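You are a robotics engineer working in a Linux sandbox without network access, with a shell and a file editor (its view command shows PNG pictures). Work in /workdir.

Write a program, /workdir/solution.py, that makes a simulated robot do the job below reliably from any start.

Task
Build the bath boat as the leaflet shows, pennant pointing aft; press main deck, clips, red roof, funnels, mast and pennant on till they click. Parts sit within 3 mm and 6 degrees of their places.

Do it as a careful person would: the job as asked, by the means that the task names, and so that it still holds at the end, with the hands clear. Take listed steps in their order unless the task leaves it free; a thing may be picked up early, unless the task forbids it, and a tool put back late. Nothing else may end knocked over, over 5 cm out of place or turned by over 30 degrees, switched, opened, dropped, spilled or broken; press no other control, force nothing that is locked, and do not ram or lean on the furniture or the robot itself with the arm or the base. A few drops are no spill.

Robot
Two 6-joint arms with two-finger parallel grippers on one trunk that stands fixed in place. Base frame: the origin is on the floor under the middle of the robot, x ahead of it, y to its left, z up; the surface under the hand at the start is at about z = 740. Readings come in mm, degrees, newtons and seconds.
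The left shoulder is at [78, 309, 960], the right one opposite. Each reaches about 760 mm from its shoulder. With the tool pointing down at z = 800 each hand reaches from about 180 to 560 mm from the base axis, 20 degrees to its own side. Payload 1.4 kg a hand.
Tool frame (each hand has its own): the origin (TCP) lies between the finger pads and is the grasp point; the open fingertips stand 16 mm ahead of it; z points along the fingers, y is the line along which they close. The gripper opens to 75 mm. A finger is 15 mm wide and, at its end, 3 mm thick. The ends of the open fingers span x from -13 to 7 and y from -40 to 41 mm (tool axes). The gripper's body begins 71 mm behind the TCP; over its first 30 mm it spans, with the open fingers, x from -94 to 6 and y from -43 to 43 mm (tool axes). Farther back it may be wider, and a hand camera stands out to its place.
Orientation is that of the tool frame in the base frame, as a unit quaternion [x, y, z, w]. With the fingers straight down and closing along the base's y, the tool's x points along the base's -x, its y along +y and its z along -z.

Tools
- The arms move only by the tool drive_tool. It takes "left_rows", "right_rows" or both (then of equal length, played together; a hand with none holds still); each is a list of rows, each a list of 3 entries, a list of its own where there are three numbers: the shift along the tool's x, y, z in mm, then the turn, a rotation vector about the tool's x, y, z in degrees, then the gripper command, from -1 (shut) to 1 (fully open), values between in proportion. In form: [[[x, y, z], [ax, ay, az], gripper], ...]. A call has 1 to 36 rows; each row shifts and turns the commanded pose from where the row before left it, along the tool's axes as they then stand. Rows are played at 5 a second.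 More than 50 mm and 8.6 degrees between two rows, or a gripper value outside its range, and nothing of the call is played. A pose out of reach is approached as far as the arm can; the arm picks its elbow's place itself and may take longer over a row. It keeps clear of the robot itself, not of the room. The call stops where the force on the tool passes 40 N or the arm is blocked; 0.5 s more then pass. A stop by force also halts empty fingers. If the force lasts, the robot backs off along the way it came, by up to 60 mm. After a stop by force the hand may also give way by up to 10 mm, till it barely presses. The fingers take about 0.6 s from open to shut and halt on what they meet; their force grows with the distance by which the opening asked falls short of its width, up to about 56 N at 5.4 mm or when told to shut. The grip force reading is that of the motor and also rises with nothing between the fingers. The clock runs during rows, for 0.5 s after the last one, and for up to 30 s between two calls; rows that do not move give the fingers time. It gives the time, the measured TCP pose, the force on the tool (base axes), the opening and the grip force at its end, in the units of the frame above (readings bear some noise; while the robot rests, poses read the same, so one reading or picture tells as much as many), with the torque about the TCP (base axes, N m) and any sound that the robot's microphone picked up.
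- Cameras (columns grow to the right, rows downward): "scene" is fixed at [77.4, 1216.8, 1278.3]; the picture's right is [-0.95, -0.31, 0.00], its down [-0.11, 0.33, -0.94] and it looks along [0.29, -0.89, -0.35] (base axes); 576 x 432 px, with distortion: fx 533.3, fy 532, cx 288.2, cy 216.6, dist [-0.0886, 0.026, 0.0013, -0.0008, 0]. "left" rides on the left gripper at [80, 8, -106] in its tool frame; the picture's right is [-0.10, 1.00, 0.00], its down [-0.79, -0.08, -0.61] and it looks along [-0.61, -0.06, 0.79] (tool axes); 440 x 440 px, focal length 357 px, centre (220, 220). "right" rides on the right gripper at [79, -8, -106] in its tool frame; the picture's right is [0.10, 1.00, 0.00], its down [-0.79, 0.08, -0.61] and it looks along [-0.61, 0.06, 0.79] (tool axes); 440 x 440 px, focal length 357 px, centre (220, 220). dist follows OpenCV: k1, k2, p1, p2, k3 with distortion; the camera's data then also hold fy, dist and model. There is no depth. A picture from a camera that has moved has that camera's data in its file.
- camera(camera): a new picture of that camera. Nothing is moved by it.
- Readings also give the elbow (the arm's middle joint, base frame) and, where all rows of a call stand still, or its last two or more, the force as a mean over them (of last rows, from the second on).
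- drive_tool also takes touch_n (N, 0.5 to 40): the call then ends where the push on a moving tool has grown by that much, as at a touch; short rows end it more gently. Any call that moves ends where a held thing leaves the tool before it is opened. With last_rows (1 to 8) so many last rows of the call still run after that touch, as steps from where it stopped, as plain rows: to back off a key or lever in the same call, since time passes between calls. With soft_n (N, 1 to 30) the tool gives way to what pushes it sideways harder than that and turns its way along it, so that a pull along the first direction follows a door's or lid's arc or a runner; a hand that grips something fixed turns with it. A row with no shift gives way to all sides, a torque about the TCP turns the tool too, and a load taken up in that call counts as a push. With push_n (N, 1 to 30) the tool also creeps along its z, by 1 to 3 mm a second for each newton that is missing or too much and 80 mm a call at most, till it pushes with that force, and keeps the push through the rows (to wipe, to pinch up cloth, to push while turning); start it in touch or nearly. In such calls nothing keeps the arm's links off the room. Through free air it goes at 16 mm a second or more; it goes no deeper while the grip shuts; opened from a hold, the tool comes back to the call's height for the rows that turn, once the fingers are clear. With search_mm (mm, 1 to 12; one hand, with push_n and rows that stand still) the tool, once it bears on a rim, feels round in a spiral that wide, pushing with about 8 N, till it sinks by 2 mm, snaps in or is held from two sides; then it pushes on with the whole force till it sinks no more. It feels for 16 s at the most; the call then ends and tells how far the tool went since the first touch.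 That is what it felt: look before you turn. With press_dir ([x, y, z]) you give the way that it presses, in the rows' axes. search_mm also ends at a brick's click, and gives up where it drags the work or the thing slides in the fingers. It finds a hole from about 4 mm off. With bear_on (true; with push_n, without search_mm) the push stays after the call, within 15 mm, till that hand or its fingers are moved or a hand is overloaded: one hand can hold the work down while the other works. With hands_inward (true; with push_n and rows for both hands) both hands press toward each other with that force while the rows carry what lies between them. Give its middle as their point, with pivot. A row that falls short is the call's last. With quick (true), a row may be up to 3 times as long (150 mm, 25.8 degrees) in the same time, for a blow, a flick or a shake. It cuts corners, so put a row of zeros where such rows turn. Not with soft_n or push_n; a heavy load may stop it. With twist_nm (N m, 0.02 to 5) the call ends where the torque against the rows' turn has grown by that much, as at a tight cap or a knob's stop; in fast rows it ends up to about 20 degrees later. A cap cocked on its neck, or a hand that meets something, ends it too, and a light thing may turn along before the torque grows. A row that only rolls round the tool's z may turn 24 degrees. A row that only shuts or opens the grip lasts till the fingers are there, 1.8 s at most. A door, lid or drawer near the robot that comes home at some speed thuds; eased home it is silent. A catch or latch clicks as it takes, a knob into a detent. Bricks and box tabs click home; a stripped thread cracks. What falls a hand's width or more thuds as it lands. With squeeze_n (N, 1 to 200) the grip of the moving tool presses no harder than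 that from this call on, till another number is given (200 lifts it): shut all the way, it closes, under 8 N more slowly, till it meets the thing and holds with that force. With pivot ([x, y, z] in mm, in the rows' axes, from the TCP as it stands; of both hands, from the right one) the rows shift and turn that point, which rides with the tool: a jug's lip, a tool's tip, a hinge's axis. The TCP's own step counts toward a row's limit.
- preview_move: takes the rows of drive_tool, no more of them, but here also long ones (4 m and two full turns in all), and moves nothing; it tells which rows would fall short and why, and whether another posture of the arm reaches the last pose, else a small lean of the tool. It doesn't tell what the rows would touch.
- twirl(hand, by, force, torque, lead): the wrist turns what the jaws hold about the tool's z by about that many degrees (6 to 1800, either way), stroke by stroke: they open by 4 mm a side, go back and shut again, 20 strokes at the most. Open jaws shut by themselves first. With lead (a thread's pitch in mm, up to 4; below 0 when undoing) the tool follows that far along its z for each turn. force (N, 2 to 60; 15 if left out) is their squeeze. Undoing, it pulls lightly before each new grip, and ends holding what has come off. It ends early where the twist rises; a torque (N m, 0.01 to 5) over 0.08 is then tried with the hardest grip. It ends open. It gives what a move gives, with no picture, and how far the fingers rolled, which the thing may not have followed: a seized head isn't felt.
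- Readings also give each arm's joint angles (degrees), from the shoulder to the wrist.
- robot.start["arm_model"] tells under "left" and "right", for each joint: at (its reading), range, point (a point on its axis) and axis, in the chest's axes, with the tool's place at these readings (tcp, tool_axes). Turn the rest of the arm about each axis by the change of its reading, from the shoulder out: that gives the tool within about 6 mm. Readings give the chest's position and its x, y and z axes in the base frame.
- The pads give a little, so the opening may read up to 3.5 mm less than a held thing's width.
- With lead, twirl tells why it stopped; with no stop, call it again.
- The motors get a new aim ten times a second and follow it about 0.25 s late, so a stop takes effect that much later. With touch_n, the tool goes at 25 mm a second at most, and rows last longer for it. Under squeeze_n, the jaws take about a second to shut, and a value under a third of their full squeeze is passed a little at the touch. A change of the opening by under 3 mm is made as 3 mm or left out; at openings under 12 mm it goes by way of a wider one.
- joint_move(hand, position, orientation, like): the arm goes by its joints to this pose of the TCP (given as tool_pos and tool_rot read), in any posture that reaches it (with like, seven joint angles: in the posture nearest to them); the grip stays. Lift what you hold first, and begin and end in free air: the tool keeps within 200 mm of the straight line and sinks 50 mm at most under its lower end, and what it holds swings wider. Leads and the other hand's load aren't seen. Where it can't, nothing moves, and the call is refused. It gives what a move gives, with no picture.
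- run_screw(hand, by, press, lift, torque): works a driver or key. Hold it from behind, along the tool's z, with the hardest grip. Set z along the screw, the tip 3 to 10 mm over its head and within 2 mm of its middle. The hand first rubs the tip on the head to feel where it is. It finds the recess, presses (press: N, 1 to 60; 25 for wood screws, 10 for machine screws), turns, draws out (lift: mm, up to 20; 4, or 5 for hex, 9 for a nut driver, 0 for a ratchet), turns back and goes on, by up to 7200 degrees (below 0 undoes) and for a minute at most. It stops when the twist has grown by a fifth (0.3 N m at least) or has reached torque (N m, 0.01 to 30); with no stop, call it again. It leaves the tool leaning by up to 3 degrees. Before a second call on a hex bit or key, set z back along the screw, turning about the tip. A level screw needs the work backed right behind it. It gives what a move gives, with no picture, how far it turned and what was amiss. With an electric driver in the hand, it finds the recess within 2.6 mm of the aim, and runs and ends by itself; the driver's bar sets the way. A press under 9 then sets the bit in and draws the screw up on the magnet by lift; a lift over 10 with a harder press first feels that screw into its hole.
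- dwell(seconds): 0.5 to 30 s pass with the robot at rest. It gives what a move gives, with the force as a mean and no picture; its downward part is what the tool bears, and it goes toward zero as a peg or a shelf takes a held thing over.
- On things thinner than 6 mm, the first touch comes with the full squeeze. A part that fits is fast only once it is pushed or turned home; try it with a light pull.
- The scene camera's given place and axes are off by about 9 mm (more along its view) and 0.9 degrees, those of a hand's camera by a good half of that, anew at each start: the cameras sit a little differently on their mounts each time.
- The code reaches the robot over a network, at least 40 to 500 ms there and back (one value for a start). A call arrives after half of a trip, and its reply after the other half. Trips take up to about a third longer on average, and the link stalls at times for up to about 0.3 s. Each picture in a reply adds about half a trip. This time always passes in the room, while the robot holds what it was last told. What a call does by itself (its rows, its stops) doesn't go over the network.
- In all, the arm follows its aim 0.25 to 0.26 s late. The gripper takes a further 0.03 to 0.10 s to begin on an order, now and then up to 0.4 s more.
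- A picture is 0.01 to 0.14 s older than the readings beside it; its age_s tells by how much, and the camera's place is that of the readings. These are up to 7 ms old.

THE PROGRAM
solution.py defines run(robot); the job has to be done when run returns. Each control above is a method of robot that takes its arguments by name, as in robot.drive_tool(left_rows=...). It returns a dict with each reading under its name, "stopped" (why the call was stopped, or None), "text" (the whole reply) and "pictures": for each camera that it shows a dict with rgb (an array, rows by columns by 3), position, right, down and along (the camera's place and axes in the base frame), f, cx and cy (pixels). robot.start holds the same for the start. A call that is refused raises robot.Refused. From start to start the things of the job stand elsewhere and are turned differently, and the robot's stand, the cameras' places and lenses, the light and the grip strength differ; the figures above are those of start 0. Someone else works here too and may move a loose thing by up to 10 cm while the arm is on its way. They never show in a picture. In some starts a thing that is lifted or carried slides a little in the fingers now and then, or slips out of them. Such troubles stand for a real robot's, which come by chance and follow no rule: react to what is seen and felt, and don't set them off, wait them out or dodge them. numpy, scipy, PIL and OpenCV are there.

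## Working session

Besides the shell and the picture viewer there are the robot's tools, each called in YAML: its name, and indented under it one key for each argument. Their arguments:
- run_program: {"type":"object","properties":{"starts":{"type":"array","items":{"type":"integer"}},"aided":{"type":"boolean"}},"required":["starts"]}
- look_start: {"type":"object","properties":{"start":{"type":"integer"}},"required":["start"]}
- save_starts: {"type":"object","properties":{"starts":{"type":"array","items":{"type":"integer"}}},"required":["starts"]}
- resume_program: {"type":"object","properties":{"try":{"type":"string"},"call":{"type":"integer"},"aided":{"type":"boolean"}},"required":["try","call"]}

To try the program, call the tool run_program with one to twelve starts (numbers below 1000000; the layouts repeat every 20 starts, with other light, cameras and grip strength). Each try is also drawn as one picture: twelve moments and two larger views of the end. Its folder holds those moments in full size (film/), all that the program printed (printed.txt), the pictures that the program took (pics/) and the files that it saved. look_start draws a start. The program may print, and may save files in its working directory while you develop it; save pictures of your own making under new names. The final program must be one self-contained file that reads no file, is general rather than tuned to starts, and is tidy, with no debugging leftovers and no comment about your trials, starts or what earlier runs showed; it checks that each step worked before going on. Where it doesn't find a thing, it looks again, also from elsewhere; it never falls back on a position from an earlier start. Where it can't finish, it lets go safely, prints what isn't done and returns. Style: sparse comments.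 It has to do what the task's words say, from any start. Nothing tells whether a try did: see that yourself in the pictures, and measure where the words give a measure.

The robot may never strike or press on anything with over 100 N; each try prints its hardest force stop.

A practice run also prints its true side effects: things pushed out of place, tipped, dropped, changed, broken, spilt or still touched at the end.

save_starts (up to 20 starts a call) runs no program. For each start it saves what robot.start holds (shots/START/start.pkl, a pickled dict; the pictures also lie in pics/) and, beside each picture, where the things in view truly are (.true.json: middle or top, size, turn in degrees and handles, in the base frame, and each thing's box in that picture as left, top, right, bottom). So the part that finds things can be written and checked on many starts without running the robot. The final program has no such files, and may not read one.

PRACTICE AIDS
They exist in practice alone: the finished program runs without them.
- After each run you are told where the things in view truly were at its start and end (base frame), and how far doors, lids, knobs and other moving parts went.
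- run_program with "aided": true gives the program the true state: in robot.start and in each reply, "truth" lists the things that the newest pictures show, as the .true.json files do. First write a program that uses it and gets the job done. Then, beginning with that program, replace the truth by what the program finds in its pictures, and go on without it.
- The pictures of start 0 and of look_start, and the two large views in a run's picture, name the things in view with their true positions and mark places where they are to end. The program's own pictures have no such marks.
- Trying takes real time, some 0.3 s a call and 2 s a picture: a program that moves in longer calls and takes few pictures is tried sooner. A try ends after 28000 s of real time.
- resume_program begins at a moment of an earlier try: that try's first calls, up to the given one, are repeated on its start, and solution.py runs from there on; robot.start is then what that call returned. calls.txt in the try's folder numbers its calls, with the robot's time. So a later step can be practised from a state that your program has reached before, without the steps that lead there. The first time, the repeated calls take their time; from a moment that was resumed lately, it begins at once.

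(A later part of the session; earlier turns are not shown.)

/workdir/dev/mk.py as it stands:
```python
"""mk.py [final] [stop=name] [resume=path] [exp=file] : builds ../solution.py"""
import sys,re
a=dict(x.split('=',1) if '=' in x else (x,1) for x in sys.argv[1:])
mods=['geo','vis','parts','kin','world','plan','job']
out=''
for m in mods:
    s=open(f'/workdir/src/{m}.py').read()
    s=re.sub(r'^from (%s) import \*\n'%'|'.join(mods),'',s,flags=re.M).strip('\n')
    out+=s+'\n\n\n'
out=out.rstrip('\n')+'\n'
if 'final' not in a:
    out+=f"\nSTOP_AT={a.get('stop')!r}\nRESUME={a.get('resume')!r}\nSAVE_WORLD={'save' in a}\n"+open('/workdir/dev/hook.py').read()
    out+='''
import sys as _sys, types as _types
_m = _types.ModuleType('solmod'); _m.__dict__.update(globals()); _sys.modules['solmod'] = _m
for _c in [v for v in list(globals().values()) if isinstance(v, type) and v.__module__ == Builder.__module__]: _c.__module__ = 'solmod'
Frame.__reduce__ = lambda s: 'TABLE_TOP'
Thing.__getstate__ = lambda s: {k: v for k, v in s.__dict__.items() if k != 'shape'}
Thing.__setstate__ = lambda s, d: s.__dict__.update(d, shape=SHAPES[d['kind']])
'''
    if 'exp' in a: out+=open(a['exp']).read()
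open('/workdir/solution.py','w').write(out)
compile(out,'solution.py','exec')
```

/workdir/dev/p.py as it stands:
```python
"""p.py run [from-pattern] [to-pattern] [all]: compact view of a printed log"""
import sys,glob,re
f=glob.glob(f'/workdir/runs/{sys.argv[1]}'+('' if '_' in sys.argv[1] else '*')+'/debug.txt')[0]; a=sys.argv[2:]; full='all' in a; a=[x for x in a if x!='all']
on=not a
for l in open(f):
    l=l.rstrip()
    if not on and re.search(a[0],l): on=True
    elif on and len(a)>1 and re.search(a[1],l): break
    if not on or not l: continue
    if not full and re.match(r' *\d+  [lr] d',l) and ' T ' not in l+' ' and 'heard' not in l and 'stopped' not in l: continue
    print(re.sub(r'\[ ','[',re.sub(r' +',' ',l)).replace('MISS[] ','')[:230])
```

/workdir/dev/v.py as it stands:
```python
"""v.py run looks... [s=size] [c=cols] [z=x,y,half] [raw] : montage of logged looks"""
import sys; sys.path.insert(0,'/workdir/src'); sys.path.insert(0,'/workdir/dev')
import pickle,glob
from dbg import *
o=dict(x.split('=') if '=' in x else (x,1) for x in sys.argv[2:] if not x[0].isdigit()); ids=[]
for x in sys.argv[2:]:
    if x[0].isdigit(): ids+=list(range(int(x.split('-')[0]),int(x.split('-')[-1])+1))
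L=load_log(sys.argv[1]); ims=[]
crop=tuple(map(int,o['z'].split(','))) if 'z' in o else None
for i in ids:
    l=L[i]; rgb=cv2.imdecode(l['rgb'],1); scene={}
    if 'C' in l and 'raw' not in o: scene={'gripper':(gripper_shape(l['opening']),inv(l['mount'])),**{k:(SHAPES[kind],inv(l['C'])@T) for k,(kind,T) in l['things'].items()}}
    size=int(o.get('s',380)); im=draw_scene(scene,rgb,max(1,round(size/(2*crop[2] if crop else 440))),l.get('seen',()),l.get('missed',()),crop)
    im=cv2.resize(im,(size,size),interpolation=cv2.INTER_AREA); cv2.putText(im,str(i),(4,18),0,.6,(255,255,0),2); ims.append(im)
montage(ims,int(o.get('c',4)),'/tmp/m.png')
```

run_program:
  starts: [69,70,71,72,73,74,75,76]

```text
start 69: the program ran to its end; ended at 1119 s after 705 calls; force stops 0; side effects: none; picture: runs/047_start69/film.png
truly, at the start (base frame, mm): boat hull middle [555.0, 66.0, 762.0], turned -87.0 degrees; ballast weight middle [423.0, 450.0, 755.0], turned -90.0 degrees; clockwork motor middle [423.0, 365.0, 757.0], turned -90.0 degrees; paddle wheel middle [450.0, 272.0, 775.0], turned -90.0 degrees; saloon cabin middle [500.0, 450.0, 760.0], turned -90.0 degrees; sun deck middle [645.0, -170.0, 757.0], turned -90.0 degrees; wheelhouse middle [645.0, -265.0, 758.0], turned -90.0 degrees; life ring middle [570.0, -340.0, 749.0], turned -90.0 degrees; funnel crown middle [495.0, -150.0, 752.0], turned -90.0 degrees; funnel crown middle [495.0, -210.0, 752.0], turned -90.0 degrees; blue sailor middle [423.0, -330.0, 767.0], turned -90.0 degrees; green sailor middle [423.0, -160.0, 767.0], turned -90.0 degrees; orange sailor middle [423.0, -245.0, 767.0], turned -90.0 degrees; boat deck middle [627.0, 363.0, 755.0], turned -90.0 degrees; axle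 clip middle [530.0, 385.0, 756.0], turned -90.0 degrees; axle clip middle [530.0, 325.0, 756.0], turned -90.0 degrees
truly, at the end (base frame, mm): boat hull middle [370.0, 48.0, 762.0], turned -89.0 degrees; paddle wheel middle [369.0, 175.0, 770.0], turned -89.0 degrees; saloon cabin middle [370.0, 58.0, 794.0], turned -89.0 degrees; sun deck middle [370.0, 58.0, 816.0], turned -89.0 degrees; wheelhouse middle [371.0, 38.0, 829.0], turned -89.0 degrees; life ring middle [370.0, 81.0, 820.0], turned -89.0 degrees; funnel crown middle [342.0, -7.0, 842.0], turned -90.0 degrees; funnel crown middle [399.0, -6.0, 842.0], turned -89.0 degrees; blue sailor middle [341.0, 123.0, 801.0], turned -90.0 degrees; green sailor middle [397.0, 124.0, 801.0], turned -89.0 degrees; orange sailor middle [371.0, -38.0, 801.0], turned -90.0 degrees; boat deck middle [370.0, 27.0, 785.0], turned -89.0 degrees; axle clip middle [328.0, 175.0, 784.0], turned -89.0 degrees; axle clip middle [408.0, 176.0, 784.0], turned -88.0 degrees; wheelhouse roof middle [371.0, 38.0, 843.0], turned -89.0 degrees; funnel middle [342.0, -7.0, 812.0], turned -90.0 degrees
705 The boat is built.
named 21 calls 705 looks 190 real 1329 cpu 134

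start 70: the program ran to its end; ended at 1159 s after 720 calls; force stops 0; side effects: none; picture: runs/047_start70/film.png
truly, at the start (base frame, mm): boat hull middle [547.0, 62.0, 762.0], turned -82.0 degrees; ballast weight middle [423.0, 450.0, 755.0], turned -90.0 degrees; clockwork motor middle [423.0, 365.0, 757.0], turned -90.0 degrees; paddle wheel middle [450.0, 272.0, 775.0], turned -90.0 degrees; saloon cabin middle [500.0, 450.0, 760.0], turned -90.0 degrees; sun deck middle [645.0, -170.0, 757.0], turned -90.0 degrees; wheelhouse middle [645.0, -265.0, 758.0], turned -90.0 degrees; life ring middle [570.0, -340.0, 749.0], turned -90.0 degrees; funnel crown middle [495.0, -150.0, 752.0], turned -90.0 degrees; funnel crown middle [495.0, -210.0, 752.0], turned -90.0 degrees; blue sailor middle [423.0, -330.0, 767.0], turned -90.0 degrees; green sailor middle [423.0, -160.0, 767.0], turned -90.0 degrees; orange sailor middle [423.0, -245.0, 767.0], turned -90.0 degrees; boat deck middle [627.0, 363.0, 755.0], turned -90.0 degrees; axle clip middle [530.0, 385.0, 756.0], turned -90.0 degrees; axle clip middle [530.0, 325.0, 756.0], turned -90.0 degrees
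truly, at the end (base frame, mm): boat hull middle [356.0, 49.0, 762.0], turned -88.0 degrees; paddle wheel middle [351.0, 176.0, 770.0], turned -87.0 degrees; saloon cabin middle [356.0, 60.0, 794.0], turned -88.0 degrees; sun deck middle [357.0, 61.0, 816.0], turned -88.0 degrees; wheelhouse middle [358.0, 42.0, 829.0], turned -88.0 degrees; life ring middle [357.0, 83.0, 820.0], turned -89.0 degrees; funnel crown middle [386.0, -4.0, 842.0], turned -88.0 degrees; funnel crown middle [330.0, -7.0, 842.0], turned -88.0 degrees; blue sailor middle [325.0, 124.0, 801.0], turned -89.0 degrees; green sailor middle [381.0, 127.0, 801.0], turned -88.0 degrees; orange sailor middle [359.0, -37.0, 801.0], turned -89.0 degrees; boat deck middle [357.0, 28.0, 785.0], turned -88.0 degrees; axle clip middle [391.0, 178.0, 784.0], turned -87.0 degrees; wheelhouse roof middle [358.0, 42.0, 843.0], turned -88.0 degrees; funnel middle [330.0, -6.0, 812.0], turned -89.0 degrees; funnel middle [386.0, -4.0, 812.0], turned -88.0 degrees
215 slip clip [-0.7  0.   1.1  0.1  6.3 -0.1]
266 stop stopped in row 9 (left hand): the held thing left the tool; the comman
266 Trouble: the cabin slipped out of the fingers
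269 moved ['cabin 7[  4.8  64.9  13.1]']
720 The boat is built.
named 21 calls 720 looks 200 real 1524 cpu 293

start 71: the program ran to its end; ended at 1197 s after 679 calls; force stops 0; side effects: none; picture: runs/047_start71/film.png
truly, at the start (base frame, mm): boat hull middle [512.0, 54.0, 762.0], turned -98.0 degrees; ballast weight middle [407.0, 446.0, 755.0], turned -90.0 degrees; clockwork motor middle [407.0, 361.0, 757.0], turned -90.0 degrees; paddle wheel middle [435.0, 269.0, 775.0], turned -90.0 degrees; saloon cabin middle [484.0, 447.0, 760.0], turned -90.0 degrees; sun deck middle [632.0, -173.0, 757.0], turned -90.0 degrees; wheelhouse middle [632.0, -268.0, 758.0], turned -90.0 degrees; life ring middle [558.0, -343.0, 749.0], turned -90.0 degrees; funnel crown middle [482.0, -154.0, 752.0], turned -90.0 degrees; funnel crown middle [482.0, -214.0, 752.0], turned -90.0 degrees; blue sailor middle [410.0, -334.0, 767.0], turned -90.0 degrees; green sailor middle [410.0, -164.0, 767.0], turned -90.0 degrees; orange sailor middle [410.0, -249.0, 767.0], turned -90.0 degrees; boat deck middle [612.0, 361.0, 755.0], turned -90.0 degrees; axle clip middle [514.0, 382.0, 756.0], turned -90.0 degrees; axle clip middle [515.0, 322.0, 756.0], turned -90.0 degrees
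truly, at the end (base frame, mm): boat hull middle [362.0, 48.0, 762.0], turned -90.0 degrees; paddle wheel middle [361.0, 175.0, 770.0], turned -89.0 degrees; saloon cabin middle [363.0, 58.0, 794.0], turned -90.0 degrees; sun deck middle [363.0, 58.0, 816.0], turned -90.0 degrees; wheelhouse middle [363.0, 37.0, 829.0], turned -90.0 degrees; life ring middle [364.0, 79.0, 820.0], turned -90.0 degrees; funnel crown middle [334.0, -7.0, 842.0], turned -91.0 degrees; funnel crown middle [390.0, -7.0, 842.0], turned -90.0 degrees; blue sailor middle [333.0, 124.0, 801.0], turned -90.0 degrees; green sailor middle [390.0, 124.0, 801.0], turned -90.0 degrees; orange sailor middle [362.0, -39.0, 801.0], turned -89.0 degrees; boat deck middle [362.0, 27.0, 785.0], turned -90.0 degrees; axle clip middle [322.0, 175.0, 784.0], turned -89.0 degrees; axle clip middle [402.0, 175.0, 784.0], turned -89.0 degrees; wheelhouse roof middle [363.0, 37.0, 843.0], turned -91.0 degrees; funnel middle [334.0, -7.0, 812.0], turned -90.0 degrees
371 moved ['roof 11[-55.   -0.5   0.3]']
373 Trouble: the fingers missed the roof
679 The boat is built.
named 21 calls 679 looks 193 real 1381 cpu 157

start 72: the program ran to its end; ended at 1052 s after 698 calls; force stops 0; side effects: none; picture: runs/047_start72/film.png
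truly, at the start (base frame, mm): boat hull middle [555.0, 63.0, 762.0], turned -97.0 degrees; ballast weight middle [415.0, 449.0, 755.0], turned -89.0 degrees; clockwork motor middle [416.0, 364.0, 757.0], turned -89.0 degrees; paddle wheel middle [445.0, 272.0, 775.0], turned -89.0 degrees; saloon cabin middle [492.0, 450.0, 760.0], turned -89.0 degrees; sun deck middle [647.0, -167.0, 757.0], turned -89.0 degrees; wheelhouse middle [648.0, -262.0, 758.0], turned -89.0 degrees; life ring middle [575.0, -339.0, 749.0], turned -89.0 degrees; funnel crown middle [497.0, -150.0, 752.0], turned -89.0 degrees; funnel crown middle [498.0, -210.0, 752.0], turned -89.0 degrees; blue sailor middle [427.0, -331.0, 767.0], turned -89.0 degrees; green sailor middle [425.0, -161.0, 767.0], turned -89.0 degrees; orange sailor middle [426.0, -246.0, 767.0], turned -89.0 degrees; boat deck middle [620.0, 366.0, 755.0], turned -89.0 degrees; axle clip middle [523.0, 386.0, 756.0], turned -89.0 degrees; axle clip middle [524.0, 326.0, 756.0], turned -89.0 degrees
truly, at the end (base frame, mm): boat hull middle [364.0, 48.0, 762.0], turned -91.0 degrees; paddle wheel middle [366.0, 175.0, 770.0], turned -91.0 degrees; saloon cabin middle [364.0, 58.0, 794.0], turned -91.0 degrees; sun deck middle [364.0, 59.0, 816.0], turned -91.0 degrees; wheelhouse middle [363.0, 39.0, 829.0], turned -91.0 degrees; life ring middle [364.0, 81.0, 820.0], turned -91.0 degrees; funnel crown middle [336.0, -6.0, 842.0], turned -90.0 degrees; funnel crown middle [392.0, -7.0, 842.0], turned -90.0 degrees; blue sailor middle [337.0, 124.0, 801.0], turned -90.0 degrees; green sailor middle [393.0, 124.0, 801.0], turned -87.0 degrees; orange sailor middle [362.0, -38.0, 801.0], turned -91.0 degrees; boat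 deck middle [364.0, 27.0, 785.0], turned -91.0 degrees; axle clip middle [326.0, 176.0, 784.0], turned -91.0 degrees; axle clip middle [406.0, 175.0, 784.0], turned -90.0 degrees; wheelhouse roof middle [363.0, 39.0, 843.0], turned -91.0 degrees; funnel middle [335.0, -6.0, 812.0], turned -90.0 degrees
47 moved ['ballast 2[-232.5 1001.8    0.1]']
67 slip motor [-0.7 -0.   0.6 -0.   3.3  0.1]
106 stop stopped in row 7 (left hand): the held thing left the tool; the comman
106 Trouble: the deck slipped out of the fingers
109 moved ['deck 3[ 14.2  56.9   1. ]']
698 The boat is built.
named 21 calls 698 looks 198 real 1339 cpu 222

start 73: the program ran to its end; ended at 1014 s after 678 calls; force stops 0; side effects: none; picture: runs/047_start73/film.png
truly, at the start (base frame, mm): boat hull middle [531.0, 55.0, 762.0], turned -91.0 degrees; ballast weight middle [416.0, 449.0, 755.0], turned -89.0 degrees; clockwork motor middle [418.0, 364.0, 757.0], turned -89.0 degrees; paddle wheel middle [448.0, 272.0, 775.0], turned -89.0 degrees; saloon cabin middle [493.0, 451.0, 760.0], turned -89.0 degrees; sun deck middle [654.0, -166.0, 757.0], turned -89.0 degrees; wheelhouse middle [656.0, -261.0, 758.0], turned -89.0 degrees; life ring middle [583.0, -337.0, 749.0], turned -89.0 degrees; funnel crown middle [503.0, -149.0, 752.0], turned -89.0 degrees; funnel crown middle [505.0, -209.0, 752.0], turned -89.0 degrees; green sailor middle [432.0, -161.0, 767.0], turned -89.0 degrees; orange sailor middle [434.0, -246.0, 767.0], turned -88.0 degrees; boat deck middle [623.0, 367.0, 755.0], turned -89.0 degrees; axle clip middle [525.0, 386.0, 756.0], turned -89.0 degrees; axle clip middle [527.0, 326.0, 756.0], turned -89.0 degrees; wheelhouse roof middle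 [658.0, -336.0, 751.0], turned -89.0 degrees
truly, at the end (base frame, mm): boat hull middle [358.0, 53.0, 762.0], turned -90.0 degrees; paddle wheel middle [358.0, 180.0, 770.0], turned -90.0 degrees; saloon cabin middle [359.0, 64.0, 794.0], turned -90.0 degrees; sun deck middle [359.0, 65.0, 816.0], turned -90.0 degrees; wheelhouse middle [360.0, 45.0, 829.0], turned -90.0 degrees; life ring middle [360.0, 87.0, 820.0], turned -59.0 degrees; funnel crown middle [331.0, -1.0, 842.0], turned -89.0 degrees; funnel crown middle [387.0, -1.0, 842.0], turned -88.0 degrees; blue sailor middle [330.0, 130.0, 801.0], turned -88.0 degrees; green sailor middle [386.0, 130.0, 801.0], turned -88.0 degrees; orange sailor middle [359.0, -33.0, 801.0], turned -89.0 degrees; boat deck middle [358.0, 32.0, 785.0], turned -90.0 degrees; axle clip middle [397.0, 181.0, 784.0], turned -89.0 degrees; wheelhouse roof middle [360.0, 45.0, 843.0], turned -90.0 degrees; funnel middle [330.0, -1.0, 812.0], turned -86.0 degrees; funnel middle [386.0, -1.0, 812.0], turned -89.0 degrees
36 Trouble: the hull is not where it was
678 The boat is built.
named 21 calls 678 looks 190 real 1313 cpu 174

start 74: the program ran to its end; ended at 1022 s after 673 calls; force stops 0; side effects: none; picture: runs/047_start74/film.png
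truly, at the start (base frame, mm): boat hull middle [517.0, 65.0, 762.0], turned -89.0 degrees; ballast weight middle [423.0, 450.0, 755.0], turned -90.0 degrees; clockwork motor middle [423.0, 365.0, 757.0], turned -90.0 degrees; paddle wheel middle [450.0, 272.0, 775.0], turned -90.0 degrees; saloon cabin middle [500.0, 450.0, 760.0], turned -90.0 degrees; sun deck middle [645.0, -170.0, 757.0], turned -90.0 degrees; wheelhouse middle [645.0, -265.0, 758.0], turned -90.0 degrees; life ring middle [570.0, -340.0, 749.0], turned -90.0 degrees; funnel crown middle [495.0, -150.0, 752.0], turned -90.0 degrees; funnel crown middle [495.0, -210.0, 752.0], turned -90.0 degrees; blue sailor middle [423.0, -330.0, 767.0], turned -90.0 degrees; green sailor middle [423.0, -160.0, 767.0], turned -90.0 degrees; orange sailor middle [423.0, -245.0, 767.0], turned -90.0 degrees; boat deck middle [627.0, 363.0, 755.0], turned -90.0 degrees; axle clip middle [530.0, 385.0, 756.0], turned -90.0 degrees; axle clip middle [530.0, 325.0, 756.0], turned -90.0 degrees
truly, at the end (base frame, mm): boat hull middle [360.0, 51.0, 762.0], turned -89.0 degrees; paddle wheel middle [359.0, 179.0, 770.0], turned -89.0 degrees; saloon cabin middle [361.0, 62.0, 794.0], turned -89.0 degrees; sun deck middle [361.0, 63.0, 816.0], turned -89.0 degrees; wheelhouse middle [362.0, 42.0, 829.0], turned -89.0 degrees; life ring middle [361.0, 85.0, 820.0], turned -89.0 degrees; funnel crown middle [333.0, -4.0, 842.0], turned -90.0 degrees; funnel crown middle [389.0, -3.0, 842.0], turned -90.0 degrees; blue sailor middle [331.0, 127.0, 801.0], turned -90.0 degrees; green sailor middle [388.0, 128.0, 801.0], turned -89.0 degrees; orange sailor middle [361.0, -36.0, 801.0], turned -90.0 degrees; boat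 deck middle [360.0, 30.0, 785.0], turned -89.0 degrees; axle clip middle [318.0, 178.0, 784.0], turned -90.0 degrees; axle clip middle [398.0, 179.0, 784.0], turned -88.0 degrees; wheelhouse roof middle [362.0, 42.0, 843.0], turned -90.0 degrees; funnel middle [333.0, -4.0, 812.0], turned -90.0 degrees
673 The boat is built.
named 21 calls 673 looks 194 real 1241 cpu 160

start 75: the program ran to its end; ended at 1174 s after 793 calls; force stops 0; side effects: none; picture: runs/047_start75/film.png
truly, at the start (base frame, mm): boat hull middle [526.0, 52.0, 762.0], turned -93.0 degrees; ballast weight middle [422.0, 447.0, 755.0], turned -90.0 degrees; clockwork motor middle [422.0, 362.0, 757.0], turned -90.0 degrees; paddle wheel middle [449.0, 269.0, 775.0], turned -90.0 degrees; saloon cabin middle [499.0, 447.0, 760.0], turned -90.0 degrees; sun deck middle [644.0, -173.0, 757.0], turned -90.0 degrees; wheelhouse middle [645.0, -268.0, 758.0], turned -90.0 degrees; life ring middle [570.0, -343.0, 749.0], turned -90.0 degrees; funnel crown middle [494.0, -153.0, 752.0], turned -90.0 degrees; funnel crown middle [494.0, -213.0, 752.0], turned -90.0 degrees; blue sailor middle [422.0, -334.0, 767.0], turned -90.0 degrees; green sailor middle [422.0, -164.0, 767.0], turned -90.0 degrees; orange sailor middle [422.0, -249.0, 767.0], turned -90.0 degrees; boat deck middle [626.0, 360.0, 755.0], turned -90.0 degrees; axle clip middle [529.0, 382.0, 756.0], turned -90.0 degrees; axle clip middle [529.0, 322.0, 756.0], turned -90.0 degrees
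truly, at the end (base frame, mm): boat hull middle [362.0, 42.0, 762.0], turned -90.0 degrees; saloon cabin middle [363.0, 52.0, 794.0], turned -90.0 degrees; sun deck middle [363.0, 51.0, 816.0], turned -90.0 degrees; wheelhouse middle [363.0, 32.0, 829.0], turned -90.0 degrees; life ring middle [363.0, 74.0, 820.0], turned -90.0 degrees; funnel crown middle [335.0, -13.0, 842.0], turned -90.0 degrees; funnel crown middle [391.0, -13.0, 842.0], turned -90.0 degrees; blue sailor middle [334.0, 118.0, 801.0], turned -90.0 degrees; green sailor middle [390.0, 119.0, 801.0], turned -88.0 degrees; orange sailor middle [362.0, -45.0, 801.0], turned -90.0 degrees; boat deck middle [362.0, 21.0, 785.0], turned -90.0 degrees; axle clip middle [401.0, 170.0, 784.0], turned -89.0 degrees; wheelhouse roof middle [363.0, 32.0, 843.0], turned -90.0 degrees; funnel middle [335.0, -13.0, 812.0], turned -89.0 degrees; funnel middle [391.0, -13.0, 812.0], turned -89.0 degrees; deck tray middle [534.0, 361.0, 763.0], turned -90.0 degrees
532 Trouble: the green sailor does not go in
793 The boat is built.
named 21 calls 793 looks 210 real 1504 cpu 216

start 76: the program ran to its end; ended at 1204 s after 793 calls; force stops 0; side effects: none; picture: runs/047_start76/film.png
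truly, at the start (base frame, mm): boat hull middle [518.0, 57.0, 762.0], turned -90.0 degrees; ballast weight middle [405.0, 449.0, 755.0], turned -89.0 degrees; clockwork motor middle [406.0, 364.0, 757.0], turned -89.0 degrees; paddle wheel middle [434.0, 272.0, 775.0], turned -89.0 degrees; saloon cabin middle [482.0, 450.0, 760.0], turned -89.0 degrees; sun deck middle [634.0, -169.0, 757.0], turned -89.0 degrees; wheelhouse middle [635.0, -264.0, 758.0], turned -89.0 degrees; life ring middle [561.0, -339.0, 749.0], turned -89.0 degrees; funnel crown middle [484.0, -150.0, 752.0], turned -89.0 degrees; funnel crown middle [484.0, -210.0, 752.0], turned -89.0 degrees; blue sailor middle [413.0, -331.0, 767.0], turned -89.0 degrees; green sailor middle [412.0, -161.0, 767.0], turned -89.0 degrees; orange sailor middle [412.0, -246.0, 767.0], turned -89.0 degrees; boat deck middle [610.0, 365.0, 755.0], turned -89.0 degrees; axle clip middle [513.0, 385.0, 756.0], turned -89.0 degrees; axle clip middle [513.0, 325.0, 756.0], turned -89.0 degrees
truly, at the end (base frame, mm): boat hull middle [360.0, 48.0, 762.0], turned -90.0 degrees; saloon cabin middle [360.0, 59.0, 794.0], turned -89.0 degrees; sun deck middle [361.0, 59.0, 816.0], turned -89.0 degrees; wheelhouse middle [361.0, 39.0, 829.0], turned -89.0 degrees; life ring middle [361.0, 82.0, 820.0], turned -89.0 degrees; funnel crown middle [332.0, -7.0, 842.0], turned -90.0 degrees; funnel crown middle [389.0, -6.0, 842.0], turned -89.0 degrees; blue sailor middle [332.0, 125.0, 801.0], turned -89.0 degrees; green sailor middle [388.0, 125.0, 801.0], turned -89.0 degrees; orange sailor middle [360.0, -38.0, 801.0], turned -89.0 degrees; boat deck middle [360.0, 27.0, 785.0], turned -90.0 degrees; axle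 clip middle [319.0, 175.0, 784.0], turned -89.0 degrees; axle clip middle [399.0, 176.0, 784.0], turned -89.0 degrees; wheelhouse roof middle [361.0, 39.0, 843.0], turned -89.0 degrees; funnel middle [332.0, -6.0, 812.0], turned -89.0 degrees; funnel middle [388.0, -6.0, 812.0], turned -91.0 degrees
529 Trouble: the green sailor does not go in
793 The boat is built.
named 21 calls 793 looks 213 real 1468 cpu 158
```

```bash
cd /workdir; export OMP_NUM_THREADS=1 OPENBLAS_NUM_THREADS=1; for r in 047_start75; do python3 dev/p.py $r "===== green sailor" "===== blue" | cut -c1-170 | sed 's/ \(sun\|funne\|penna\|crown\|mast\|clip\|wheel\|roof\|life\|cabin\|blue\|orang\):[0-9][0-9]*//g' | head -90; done
```

```text
===== green sailor call 413 t 573.1
 grasp green sailor 13 right yaw 60 pitch 20 -> 20 spin 0 at [0. 0. 9.] cost 5.3 thing [419.9 -161.1 744.5] -90.0 down [-0. -0. -1.] 2.8s
 415 LOOK#116 r hull:64 deck:79 green:70 1.5s
 417 LOOK#117 r hull:58 deck:74 green:68 1.9s
 420 LOOK#118 r hull:41 deck:64 green:75 1.7s
 423 LOOK#119 r green:75 hull:57 deck:70 slip[0.1 0.1 0.3 -0.2 -0.8 0.1] 2.1s
 425 LOOK#120 r green:77 hull:87 deck:53 0.9s
 427 LOOK#121 r green:73 hull:77 deck:46 rel [0.4 -1.1 26.5 -0.2 -0.2 0.2] 2.6s
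 429 LOOK#122 r green:80 hull:61 deck:62 rel [1.4 -0.9 8.6 -0.4 -0.4 -0. ] 3.2s
 431 r d[0.2 -0. -4.4] e[0.2 -0.2 3.5] F[-3 -3 3] o20.7 T rel [0.1 -0.1 2.5 -0.3 -0.2 -0.1]
 433 LOOK#123 r green:79 hull:72 deck:49 rel [-0.2 0.7 9.9 -0.3 -0.2 -0.3] 4.0s
 437 r d[0.5 0.5 -3.8] e[0.4 0.4 4.6] F[0 0 9] o20.7 T rel [-2.9 1.8 3.8 -0.1 0. -0.3]
 439 LOOK#124 r green:79 hull:82 deck:51 rel [-1.4 2.2 10. -0.1 -0.2 -0.4] 2.5s
 446 r d[-1. -1.5 -5.8] e[-1. -1.6 3.7] F[0 0 6] o20.7 T rel [0.2 -0. 2.7 0. -0.1 -0.3]
 448 LOOK#125 r green:79 hull:74 deck:52 rel [1. 0. 9.5 -0.2 -0.2 0.1] 3.2s
 452 r d[-0.1 0.3 -3.6] e[-0.2 0.2 4.2] F[-1 -1 7] o20.7 T rel [-1.9 0.2 3.2 -0.2 -0.2 0.2]
 454 LOOK#126 r green:81 hull:87 deck:48 rel [-0.8 1.4 9.8 -0.2 -0.2 0.1] 1.3s
 458 r d[0.2 0.7 -4.6] e[0.2 0.5 4.3] F[2 3 8] o20.7 T rel [-1.4 1.2 3.3 -0.1 -0.1 0.1]
 460 LOOK#127 r green:81 hull:89 deck:52 rel [-0.6 1.5 9.2 0.1 0. 0.1] 1.1s
 462 r d[0.6 0.7 -4.6] e[0.6 0.6 4.2] F[0 0 2] o20.7 T rel [-0.4 -0.3 3.2 0.2 0.2 0.2]
 464 LOOK#128 r green:82 hull:75 deck:51 rel [0.6 0.5 11. 0.1 0. 0.1] 1.3s
 468 r d[-0.5 0.3 -3.4] e[-0.6 0.2 4.9] F[1 1 8] o20.7 T rel [-2.8 1.2 3.9 0.6 0. -0.1]
 470 LOOK#129 r green:81 hull:86 deck:55 rel [-1.7 2.7 11.1 0.3 -0.2 -0.2] 1.0s
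 473 r d[0.5 0.6 -4.3] e[0.6 0.4 4.3] F[2 3 4] o20.7 T rel [0.7 0.2 3.1 0.3 -0. -0.2]
 475 LOOK#130 r green:82 hull:64 deck:46 rel [-0.2 -0.3 12. -0.2 0.1 -0.1] 2.4s
 481 r d[0.3 -0.4 -4. ] e[0.2 -0.4 3.9] F[-1 -1 5] o20.7 T rel [-1.7 -0.3 2.8 -0.3 0.2 0. ]
 483 LOOK#131 r green:81 hull:85 deck:60 rel [-1.7 1. 11.1 -0.1 0.1 -0.1] 1.3s
 490 r d[0. -0.1 -3.2] e[0. -0.2 4.9] F[-2 -2 8] o20.5 T rel [-2.1 2. 3.9 -0.1 0.1 0.2]
 492 LOOK#132 r green:83 hull:89 deck:51 rel [-1.7 2.1 9.9 -0.2 -0. 0.2] 1.2s
 496 r d[0.1 0.8 -4.9] e[-0.1 0.8 4. ] F[-2 -2 3] o20.5 T rel [0.2 -0.9 2.8 0.1 0.2 0.4]
 498 LOOK#133 r green:81 hull:76 deck:52 rel [0.2 0.4 11.9 -0.1 0.1 -0.1] 1.4s
 502 r d[0.1 0. -4. ] e[0.1 -0.1 5. ] F[2 3 10] o20.7 T rel [-3.3 0.8 3.9 0.1 0.2 -0.1]
 504 LOOK#134 r green:82 hull:88 deck:49 rel [-1.8 1.6 9.4 -0.1 -0. -0.2] 1.1s
 511 r d[0.5 1.5 -3.3] e[0.6 1.3 3.9] F[2 3 5] o20.7 T rel [0. 1.4 2.8 -0. 0.2 -0.3]
 513 LOOK#135 r green:81 hull:88 deck:51 rel [-0.7 2.2 12. 0. -0.2 0.1] 1.2s
 517 r d[0.1 -0.3 -4.5] e[0. -0.3 3.5] F[-2 -3 3] o20.7 T rel [-0.7 -1.7 2.4 0.1 -0.1 0.3]
 520 LOOK#136 r green:69 hull:78 deck:43 0.5s
 522 LOOK#137 r green:70 hull:38 0.4s
 523 r d[-0.1 -2.2 -8.6] e[0.1 -0.9 0.2] F[-3 -2 0] o20.7 T
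 524 r d[-0.9 -0.3 -2.8] e[-0.9 -1.2 0.3] F[2 1 1] o20.7 T
 525 r d[0.4 0.2 -2.5] e[-0.6 -1. 0.8] F[1 1 1] o20.7 T
 526 r d[-0.4 0.1 -3.5] e[-0.9 -0.9 0.3] F[-3 -2 0] o20.7 T
 527 r d[0.5 0.2 -3. ] e[-0.5 -0.7 0.3] F[1 1 1] o20.7 T
 528 r d[0.5 0.3 -1.8] e[-0. -0.4 1.5] F[0 0 1] o20.7 T
 529 r d[-0.1 0.9 -1. ] e[-0.1 0.5 3.6] F[2 1 5] o20.7 T
 530 r d[-0.2 0.3 -1.3] e[-0.4 0.8 5.3] F[-4 -3 9] o20.7 T
 531 r d[-0.2 -0.2 -3.8] e F[-1 -1 3] o35.6 T
!!!!! 532 Trouble: the green sailor does not go in
===== green sailor call 532 t 754.4
 535 LOOK#138 r hull:93 deck:43 green:65 0.6s
 538 LOOK#139 l hull:96 deck:47 green:69 0.4s
 540 LOOK#140 l hull:80 deck:87 green:69 0.5s
 VERDICT green sailor 13 3 views 0.40 [490.7 49.2 762.1] down [0. -0. -1.] z [-0. -0. 1.] 2s
 grasp green sailor 13 left yaw 60 pitch 5 -> 5 spin 0 at [0. 0. 9.] cost 4.2 thing [490.8 49.2 740. ] -90.0 down [0. -0. -1.] 5.3s
 542 LOOK#141 l hull:95 deck:58 green:62 0.4s
 544 LOOK#142 l hull:65 green:64 0.5s
 547 LOOK#143 l green:69 0.3s
 552 LOOK#144 l green:66 hull:67 0.5s
 554 LOOK#145 l green:76 hull:88 deck:63 0.8s
 556 LOOK#146 l green:77 hull:84 deck:61 rel [-0.1 -0.7 27.2 0.3 0.3 -0.1] 1.1s
 558 LOOK#147 l green:76 hull:70 deck:51 rel [-0.2 1.2 9.7 0.1 -0.2 -0.1] 2.1s
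 561 l d[-0.3 -0.2 -7.3] e[-0.2 -0.4 1. ] F[2 0 5] o20.5 T rel [0. -0.5 -0.3 -0.3 -0.2 -0.1]
 562 l d[-0. 0.2 -0.5] e[-0.3 -0. 2.2] F[-1 1 7] o20.5 T rel [-0.2 -0.5 -0.9 -0.3 -0.2 -0.1]
 563 LOOK#148 l green:81 hull:73 deck:52 rel [-0.3 0.4 0.4 -0. -0.2 -0.1] 2.0s
 564 l d[-0. -0. 0.5] e[0. 0. 0.5] F[1 -1 1] o20.5 T rel [-0.3 0.3 0.9 -0.2 -0.2 -0.1]
 565 l d[-0.8 -0.5 -0.6] e F[0 0 0] o36.3 T
 569 LOOK#149 l hull:89 deck:59 green:70 own[0.1 -0. 0.2 0.1 -0.1 0. ] 0.7s
 PLACED green sailor [0.1 -0. 0.2 0.1 -0.1 0. ] click False hull [358.2 43.1 741.1] -89.8
```

```bash
cd /workdir; grep -n "truth\|STOP_AT\|RESUME" dev/hook.py | head -20; cat dev/tr.py | head -30; ls runs/047_start75/ | head -30 | tr '\n' ' '; python3 dev/p.py 047_start76 "===== green sailor" "===== blue" | grep " T rel\|slip\|grasp" | cut -c1-120 | head -24
```

```text
30:            if r.get('truth') and k == 'camera': TRUTH.append((CALLS[0], r['truth']))
45:          'T' if kw.get('touching') else '', _rel(self, hand), 'stopped:' + r['stopped'][:150] if r['stopped'] else '', {k: v for k, v in r.items() if not k.startswith(('left', 'right', 'chest', 'text', 'time_s', 'stopped', 'pictures', 'truth')) or 'reach' in k} or ''))
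72:    if step[0] == STOP_AT: raise KeyboardInterrupt
96:    b = Builder.__new__(Builder) if RESUME else Builder(_Robot(robot)); b.robot = _Robot(robot); t0 = _time.time()
98:        if RESUME:
99:            b.__dict__.update(pickle.load(open(RESUME, 'rb'))); CALLS[0] = int(RESUME.split('_')[-1][:-4])
108:    flush(); pickle.dump(PUSH, open('push.pkl', 'wb')); pickle.dump(TRUTH, open('truth.pkl', 'wb'))
"""tr.py run [name-regex] : true moves of things over a run (aided runs)"""
import sys,glob,pickle,re,numpy as np
T=pickle.load(open(f'/workdir/runs/{sys.argv[1]}/truth.pkl','rb')); pat=sys.argv[2] if len(sys.argv)>2 else '.'; thr=float(sys.argv[3]) if len(sys.argv)>3 else 2.5
last={}
for call,L in T:
    L=L['things'] if isinstance(L,dict) else L
    for t in L:
        if not re.search(pat,t['name']): continue
        c=np.array(t['centre']); v=np.r_[c,t['yaw'],t['tilt']]; olds=last.setdefault(t['name'],[])
        if not any(np.abs(o-v).max()<=thr for o in olds): print(call,t['name'],v.astype(int)); olds.append(v); del olds[:-3]
calls.txt ck_102.pkl ck_140.pkl ck_165.pkl ck_204.pkl ck_243.pkl ck_269.pkl ck_295.pkl ck_328.pkl ck_34.pkl ck_356.pkl ck_387.pkl ck_413.pkl ck_532.pkl ck_569.pkl ck_599.pkl ck_637.pkl ck_667.pkl ck_697.pkl ck_733.pkl ck_74.pkl ck_757.pkl debug.txt film film.png log.pkl pics printed.txt push.pkl solution.py  grasp green sailor 13 right yaw 60 pitch 20 -> 20 spin 0 at [0. 0. 9.] cost 5.6 thing [412.1 -162.1 744.6] -90.0 down [
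 421 r d[-0.9 -0. -4.3] e[-0.8 -0.1 4.3] F[1 3 7] o20.8 T rel [-0.7 -0.4 3.3 0.1 0.3 -0.1]
 429 r d[0. 0. -3.] e[0.1 -0. 4.1] F[-3 -4 6] o20.8 T rel [-1. 0.1 3.1 -0.3 -0.2 0.2]
 437 r d[0.3 0.4 -4.8] e[0.4 0.3 3.9] F[0 1 7] o20.8 T rel [-0.3 -0. 2.9 -0.1 -0.1 -0.1]
 444 r d[-0.7 -0.6 -3.6] e[-0.7 -0.7 3.7] F[-2 -2 5] o20.8 T rel [-1. -0.8 2.8 -0.2 -0.1 -0.1]
 451 r d[0.1 0.2 -4.2] e[0.3 0.1 4.7] F[2 4 8] o20.8 T rel [-0.6 1.3 3.7 0.2 0.3 -0.2]
 457 r d[-0.9 0.7 -4.6] e[-0.9 0.6 3.7] F[-2 -2 5] o20.8 T rel [-0.6 -1.5 2.7 0. -0. 0.5]
 465 r d[0.4 -0.3 -2. ] e[0.4 -0.4 5.9] F[1 1 9] o20.8 T rel [-2. 1.8 4.8 -0.1 -0. -0.1]
 470 r d[0.4 0.6 -5.2] e[0.4 0.5 3.8] F[-1 0 4] o20.8 T rel [0.5 0.3 2.7 -0.1 0. -0. ]
 476 r d[-0.3 -0. -4.8] e[-0.4 0. 4.3] F[-1 -1 8] o20.8 T rel [-1.9 -1. 3.3 0.1 0.1 0.1]
 485 r d[-0.6 0.3 -2.2] e[-0.5 0.2 6.1] F[1 1 8] o20.8 T rel [-2. 1.5 5. 0.3 -0.2 -0.4]
 490 r d[0.3 1.5 -4.8] e[0.2 1.5 3.5] F[1 2 2] o20.8 T rel [-0.1 -0.8 2.3 0.2 0.2 0.1]
 499 r d[0.3 -0.3 -1.8] e[0.3 -0.4 5. ] F[0 -1 7] o20.8 T rel [-1.9 0.3 3.9 -0. 0. -0.2]
 508 r d[-1.5 -0.2 -5.2] e[-1.5 -0.3 4.5] F[1 3 7] o20.8 T rel [0.4 0.7 3.4 -0. 0.2 0. ]
 514 r d[0.9 -0.1 -5.7] e[0.9 -0.2 3.4] F[1 2 6] o20.8 T rel [-0.4 -0.7 2.4 -0.2 0.3 0.3]
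 grasp green sailor 13 left yaw 60 pitch 6 -> 5 spin 0 at [0. 0. 9.] cost 4.2 thing [490.9 49.6 740.8] -90.0 down [0. -0
 556 l d[-0. -0.6 -8.1] e[0.3 -0.6 1.2] F[-3 1 5] o20.8 T rel [0.5 -0.2 -0.1 -0. 0.2 -0.1]
 557 l d[-0.2 -0.1 -0.3] e[-0.3 -0.7 2.7] F[-3 2 8] o20.8 T rel [0.6 -0.4 -0.4 -0. 0.2 -0.1]
 559 l d[-0.2 -0.7 0.4] e[-0.1 -0.7 0.3] F[-2 2 4] o20.8 T rel [0.5 0.2 0.7 0.1 0.1 0.1]
```

```bash
cd /workdir; export OMP_NUM_THREADS=1; python3 dev/v.py 047_start75 122 123 126 136 s=450 c=4 z=220,230,130
```

```text
(no output)
```

View /tmp/m.png

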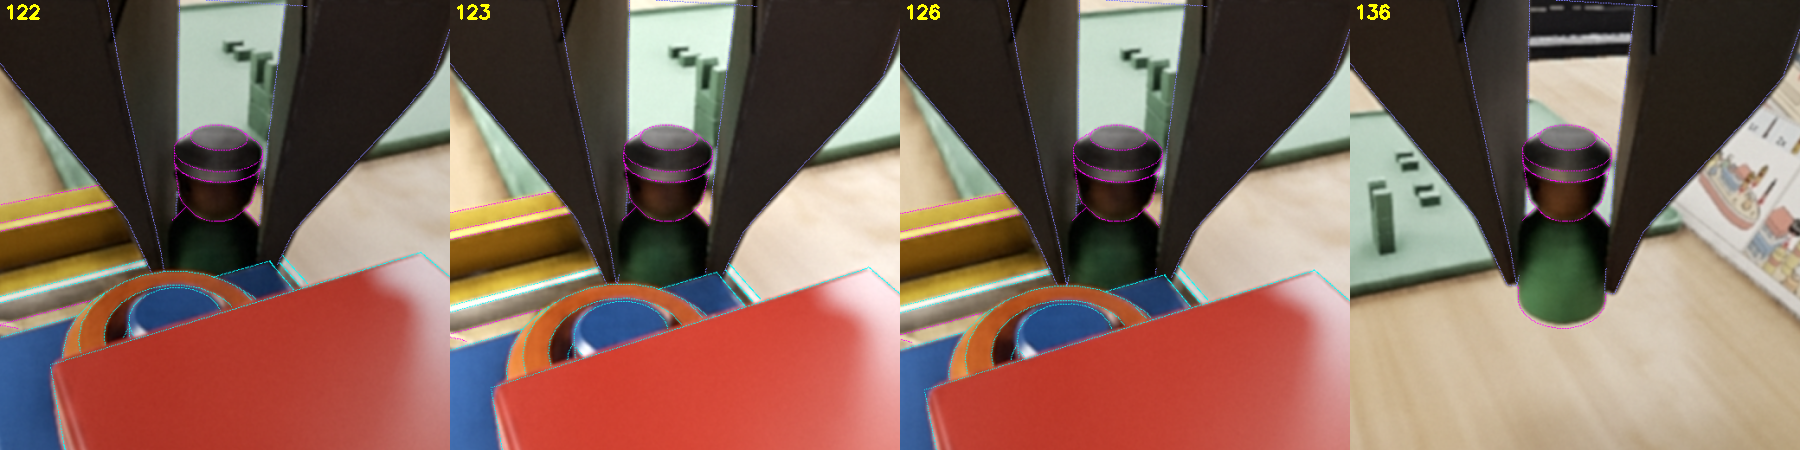

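```bash
cd /workdir; python3 dev/mk.py "stop=mast" resume=/workdir/runs/047_start75/ck_413.pkl; sed -n 15,70p dev/hook.py | cut -c1-260
```

```text
    t = b.load(hand)
    st = getattr(b, 'dbg_step', None)
    if t and st and t.kind == st[1] and st[2] in b.named:
        T = inv(b.named[st[2]].pose @ at(*st[3])) @ t.pose
        if norm(T[:3, 3]) < 60:
            return 'rel %s' % np.r_[T[:3, 3], Rotation.from_matrix(T[:3, :3]).as_euler('zyx', degrees=True)[::-1]]
    return ''
TRUTH = []
class _Robot:
    def __init__(s, r): s.r = r; s.start = r.start; s.Refused = r.Refused
    def __getattr__(s, k):
        f = getattr(s.r, k)
        def g(**kw):
            CALLS[0] += 1
            r = f(**kw)
            if r.get('truth') and k == 'camera': TRUTH.append((CALLS[0], r['truth']))
            if CALLS[0] == 3: say(list(r))
            if k == 'camera' and r.get('heard'): say(CALLS[0], 'heard at picture', r['heard'])
            if r.get('heard') and 'snap' not in r['heard']: NOTES.append('%d heard %s' % (CALLS[0], r['heard'][:60]))
            return r
        return g
_play, _look, _pic = Arms.play, Arms.look, Arms.picture
def play(self, hand, aims, grip=None, *a, **kw):
    p0 = hand.pose
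    try:
        return _play(self, hand, aims, grip, *a, **kw)
    finally:
        r = self.reply; s = hand.side
        if hand in self.aims: PUSH.append((s, self.aims[hand], hand.read, r.get(s + '_mean force', r[s + '_contact_force']), r[s + '_wrist_torque'], CALLS[0]))
        say('%4d  %s d%s e%s F%s o%.1f %s %s %s %s' % (CALLS[0], s[0], (hand.pose[:3, 3] - p0[:3, 3]), (hand.read[:3, 3] - aims[-1][:3, 3]) if aims else '', np.array(r.get(s + '_mean force', r[s + '_contact_force'])).round().astype(int), r[s + '_opening'],
          'T' if kw.get('touching') else '', _rel(self, hand), 'stopped:' + r['stopped'][:150] if r['stopped'] else '', {k: v for k, v in r.items() if not k.startswith(('left', 'right', 'chest', 'text', 'time_s', 'stopped', 'pictures', 'truth')) or 'reach' in 
        if r['stopped']: NOTES.append('%d stop %s' % (CALLS[0], r['stopped'][:70]))
_log = open('log.pkl', 'wb')
def flush():
    if LOG and LOG[-1]: pickle.dump(LOG[-1], _log); _log.flush(); LOG[-1] = None
def picture(self, hand):
    p = _pic(self, hand); flush()
    LOG.append(dict(call=CALLS[0], side=hand.side, rgb=cv2.imencode('.png', p)[1], before=zlib.compress(pickle.dumps(self.world), 1)))
    return p
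def look(self, hand, suspects=()):
    t0 = _time.process_time(); load = self.load(hand); l0 = load.local if load else None; w = self.world; n0 = len(LOG)
    lost = {t for t in w.things if not t.trust}; old = {t: t.pose for t in w.known()}
    v = _look(self, hand, suspects)
    LOG[-1].update(things={t.key: (t.kind, t.pose) for t in w.known()}, C=hand.pose @ hand.mount, mount=hand.mount, opening=hand.opening, seen={t.key: f.score for t, f in v.seen.items()}, missed=[t.key for t in v.missed],
                   step=getattr(self, 'dbg_step', None) and tuple(self.dbg_step), read=hand.read, held=[t.key for t in w.things if t.parent is hand], warmth=np.median(hand.warmth), suspects=[t.key for t in suspects])
    slip = untwist(inv(at(*FINGERTIP)) @ load.local @ inv(l0) @ at(*FINGERTIP)) if load and load.parent is hand else None
    moved = ['%s%s' % (t.key, (t.pose - old[t])[:3, 3]) for t in v.seen if t in old and t.parent is TABLE_TOP and norm((t.pose - old[t])[:3, 3]) > 8]
    found = [t.key for t in lost if t.trust]; st = getattr(self, 'dbg_step', None)
    own = ['own%s' % untwist(inv(at(*st[3])) @ t.local) for t in suspects if t.placed and st]
    say('%4d LOOK#%d%s %s %s MISS%s %s %s %s %s %s %.1fs' % (CALLS[0], len(LOG) - 1, '+' * (len(LOG) - n0 - 1), hand.side[0], ' '.join('%s:%d' % (t.key.split()[0][:5], f.score * 100) for t, f in v.seen.items()), [t.key for t in v.missed],
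        'slip%s' % slip if slip is not None and norm(slip) > 0.8 else '', _rel(self, hand), 'FOUND%s' % found if found else '', 'MOVED%s' % moved if moved else '', ' '.join(own), _time.process_time() - t0))
    if slip is not None and norm(slip) > 3: NOTES.append('%d slip %s %s' % (CALLS[0], load.kind, slip))
    if moved and CALLS[0] > 45: NOTES.append('%d moved %s' % (CALLS[0], moved))
    return v
Arms.play, Arms.look, Arms.picture = play, look, picture
_fit = Builder.fit_part
```

resume_program:
  try: "047_start75"
  call: 413
  aided: true

```text
start 75: the program ran to its end; ended at 807 s after 156 calls; force stops 0; side effects: none; picture: runs/048_start75/film.png
truly, at the start (base frame, mm): boat hull middle [526.0, 52.0, 762.0], turned -93.0 degrees; ballast weight middle [422.0, 447.0, 755.0], turned -90.0 degrees; clockwork motor middle [422.0, 362.0, 757.0], turned -90.0 degrees; paddle wheel middle [449.0, 269.0, 775.0], turned -90.0 degrees; saloon cabin middle [499.0, 447.0, 760.0], turned -90.0 degrees; sun deck middle [644.0, -173.0, 757.0], turned -90.0 degrees; wheelhouse middle [645.0, -268.0, 758.0], turned -90.0 degrees; life ring middle [570.0, -343.0, 749.0], turned -90.0 degrees; funnel crown middle [494.0, -153.0, 752.0], turned -90.0 degrees; funnel crown middle [494.0, -213.0, 752.0], turned -90.0 degrees; blue sailor middle [422.0, -334.0, 767.0], turned -90.0 degrees; green sailor middle [422.0, -164.0, 767.0], turned -90.0 degrees; orange sailor middle [422.0, -249.0, 767.0], turned -90.0 degrees; boat deck middle [626.0, 360.0, 755.0], turned -90.0 degrees; axle clip middle [529.0, 382.0, 756.0], turned -90.0 degrees; axle clip middle [529.0, 322.0, 756.0], turned -90.0 degrees
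truly, at the end (base frame, mm): boat hull middle [362.0, 42.0, 762.0], turned -90.0 degrees; ballast weight middle [362.0, 7.0, 755.0], turned -90.0 degrees; clockwork motor middle [362.0, 95.0, 757.0], turned -90.0 degrees; paddle wheel middle [362.0, 169.0, 770.0], turned -90.0 degrees; saloon cabin middle [362.0, 51.0, 794.0], turned -90.0 degrees; sun deck middle [363.0, 51.0, 816.0], turned -90.0 degrees; life ring middle [363.0, 74.0, 820.0], turned -90.0 degrees; blue sailor middle [334.0, 119.0, 801.0], turned -90.0 degrees; green sailor middle [390.0, 118.0, 801.0], turned -89.0 degrees; boat deck middle [362.0, 21.0, 785.0], turned -90.0 degrees; axle clip middle [401.0, 169.0, 784.0], turned -89.0 degrees; axle clip middle [321.0, 169.0, 784.0], turned -90.0 degrees; wheelhouse roof middle [363.0, 31.0, 843.0], turned -90.0 degrees; funnel middle [570.0, -153.0, 778.0], turned -90.0 degrees; funnel middle [570.0, -213.0, 778.0], turned -90.0 degrees; mast middle [570.0, -278.0, 786.0], turned -90.0 degrees

named 15 calls 569 looks 30 real 291 cpu 62
```

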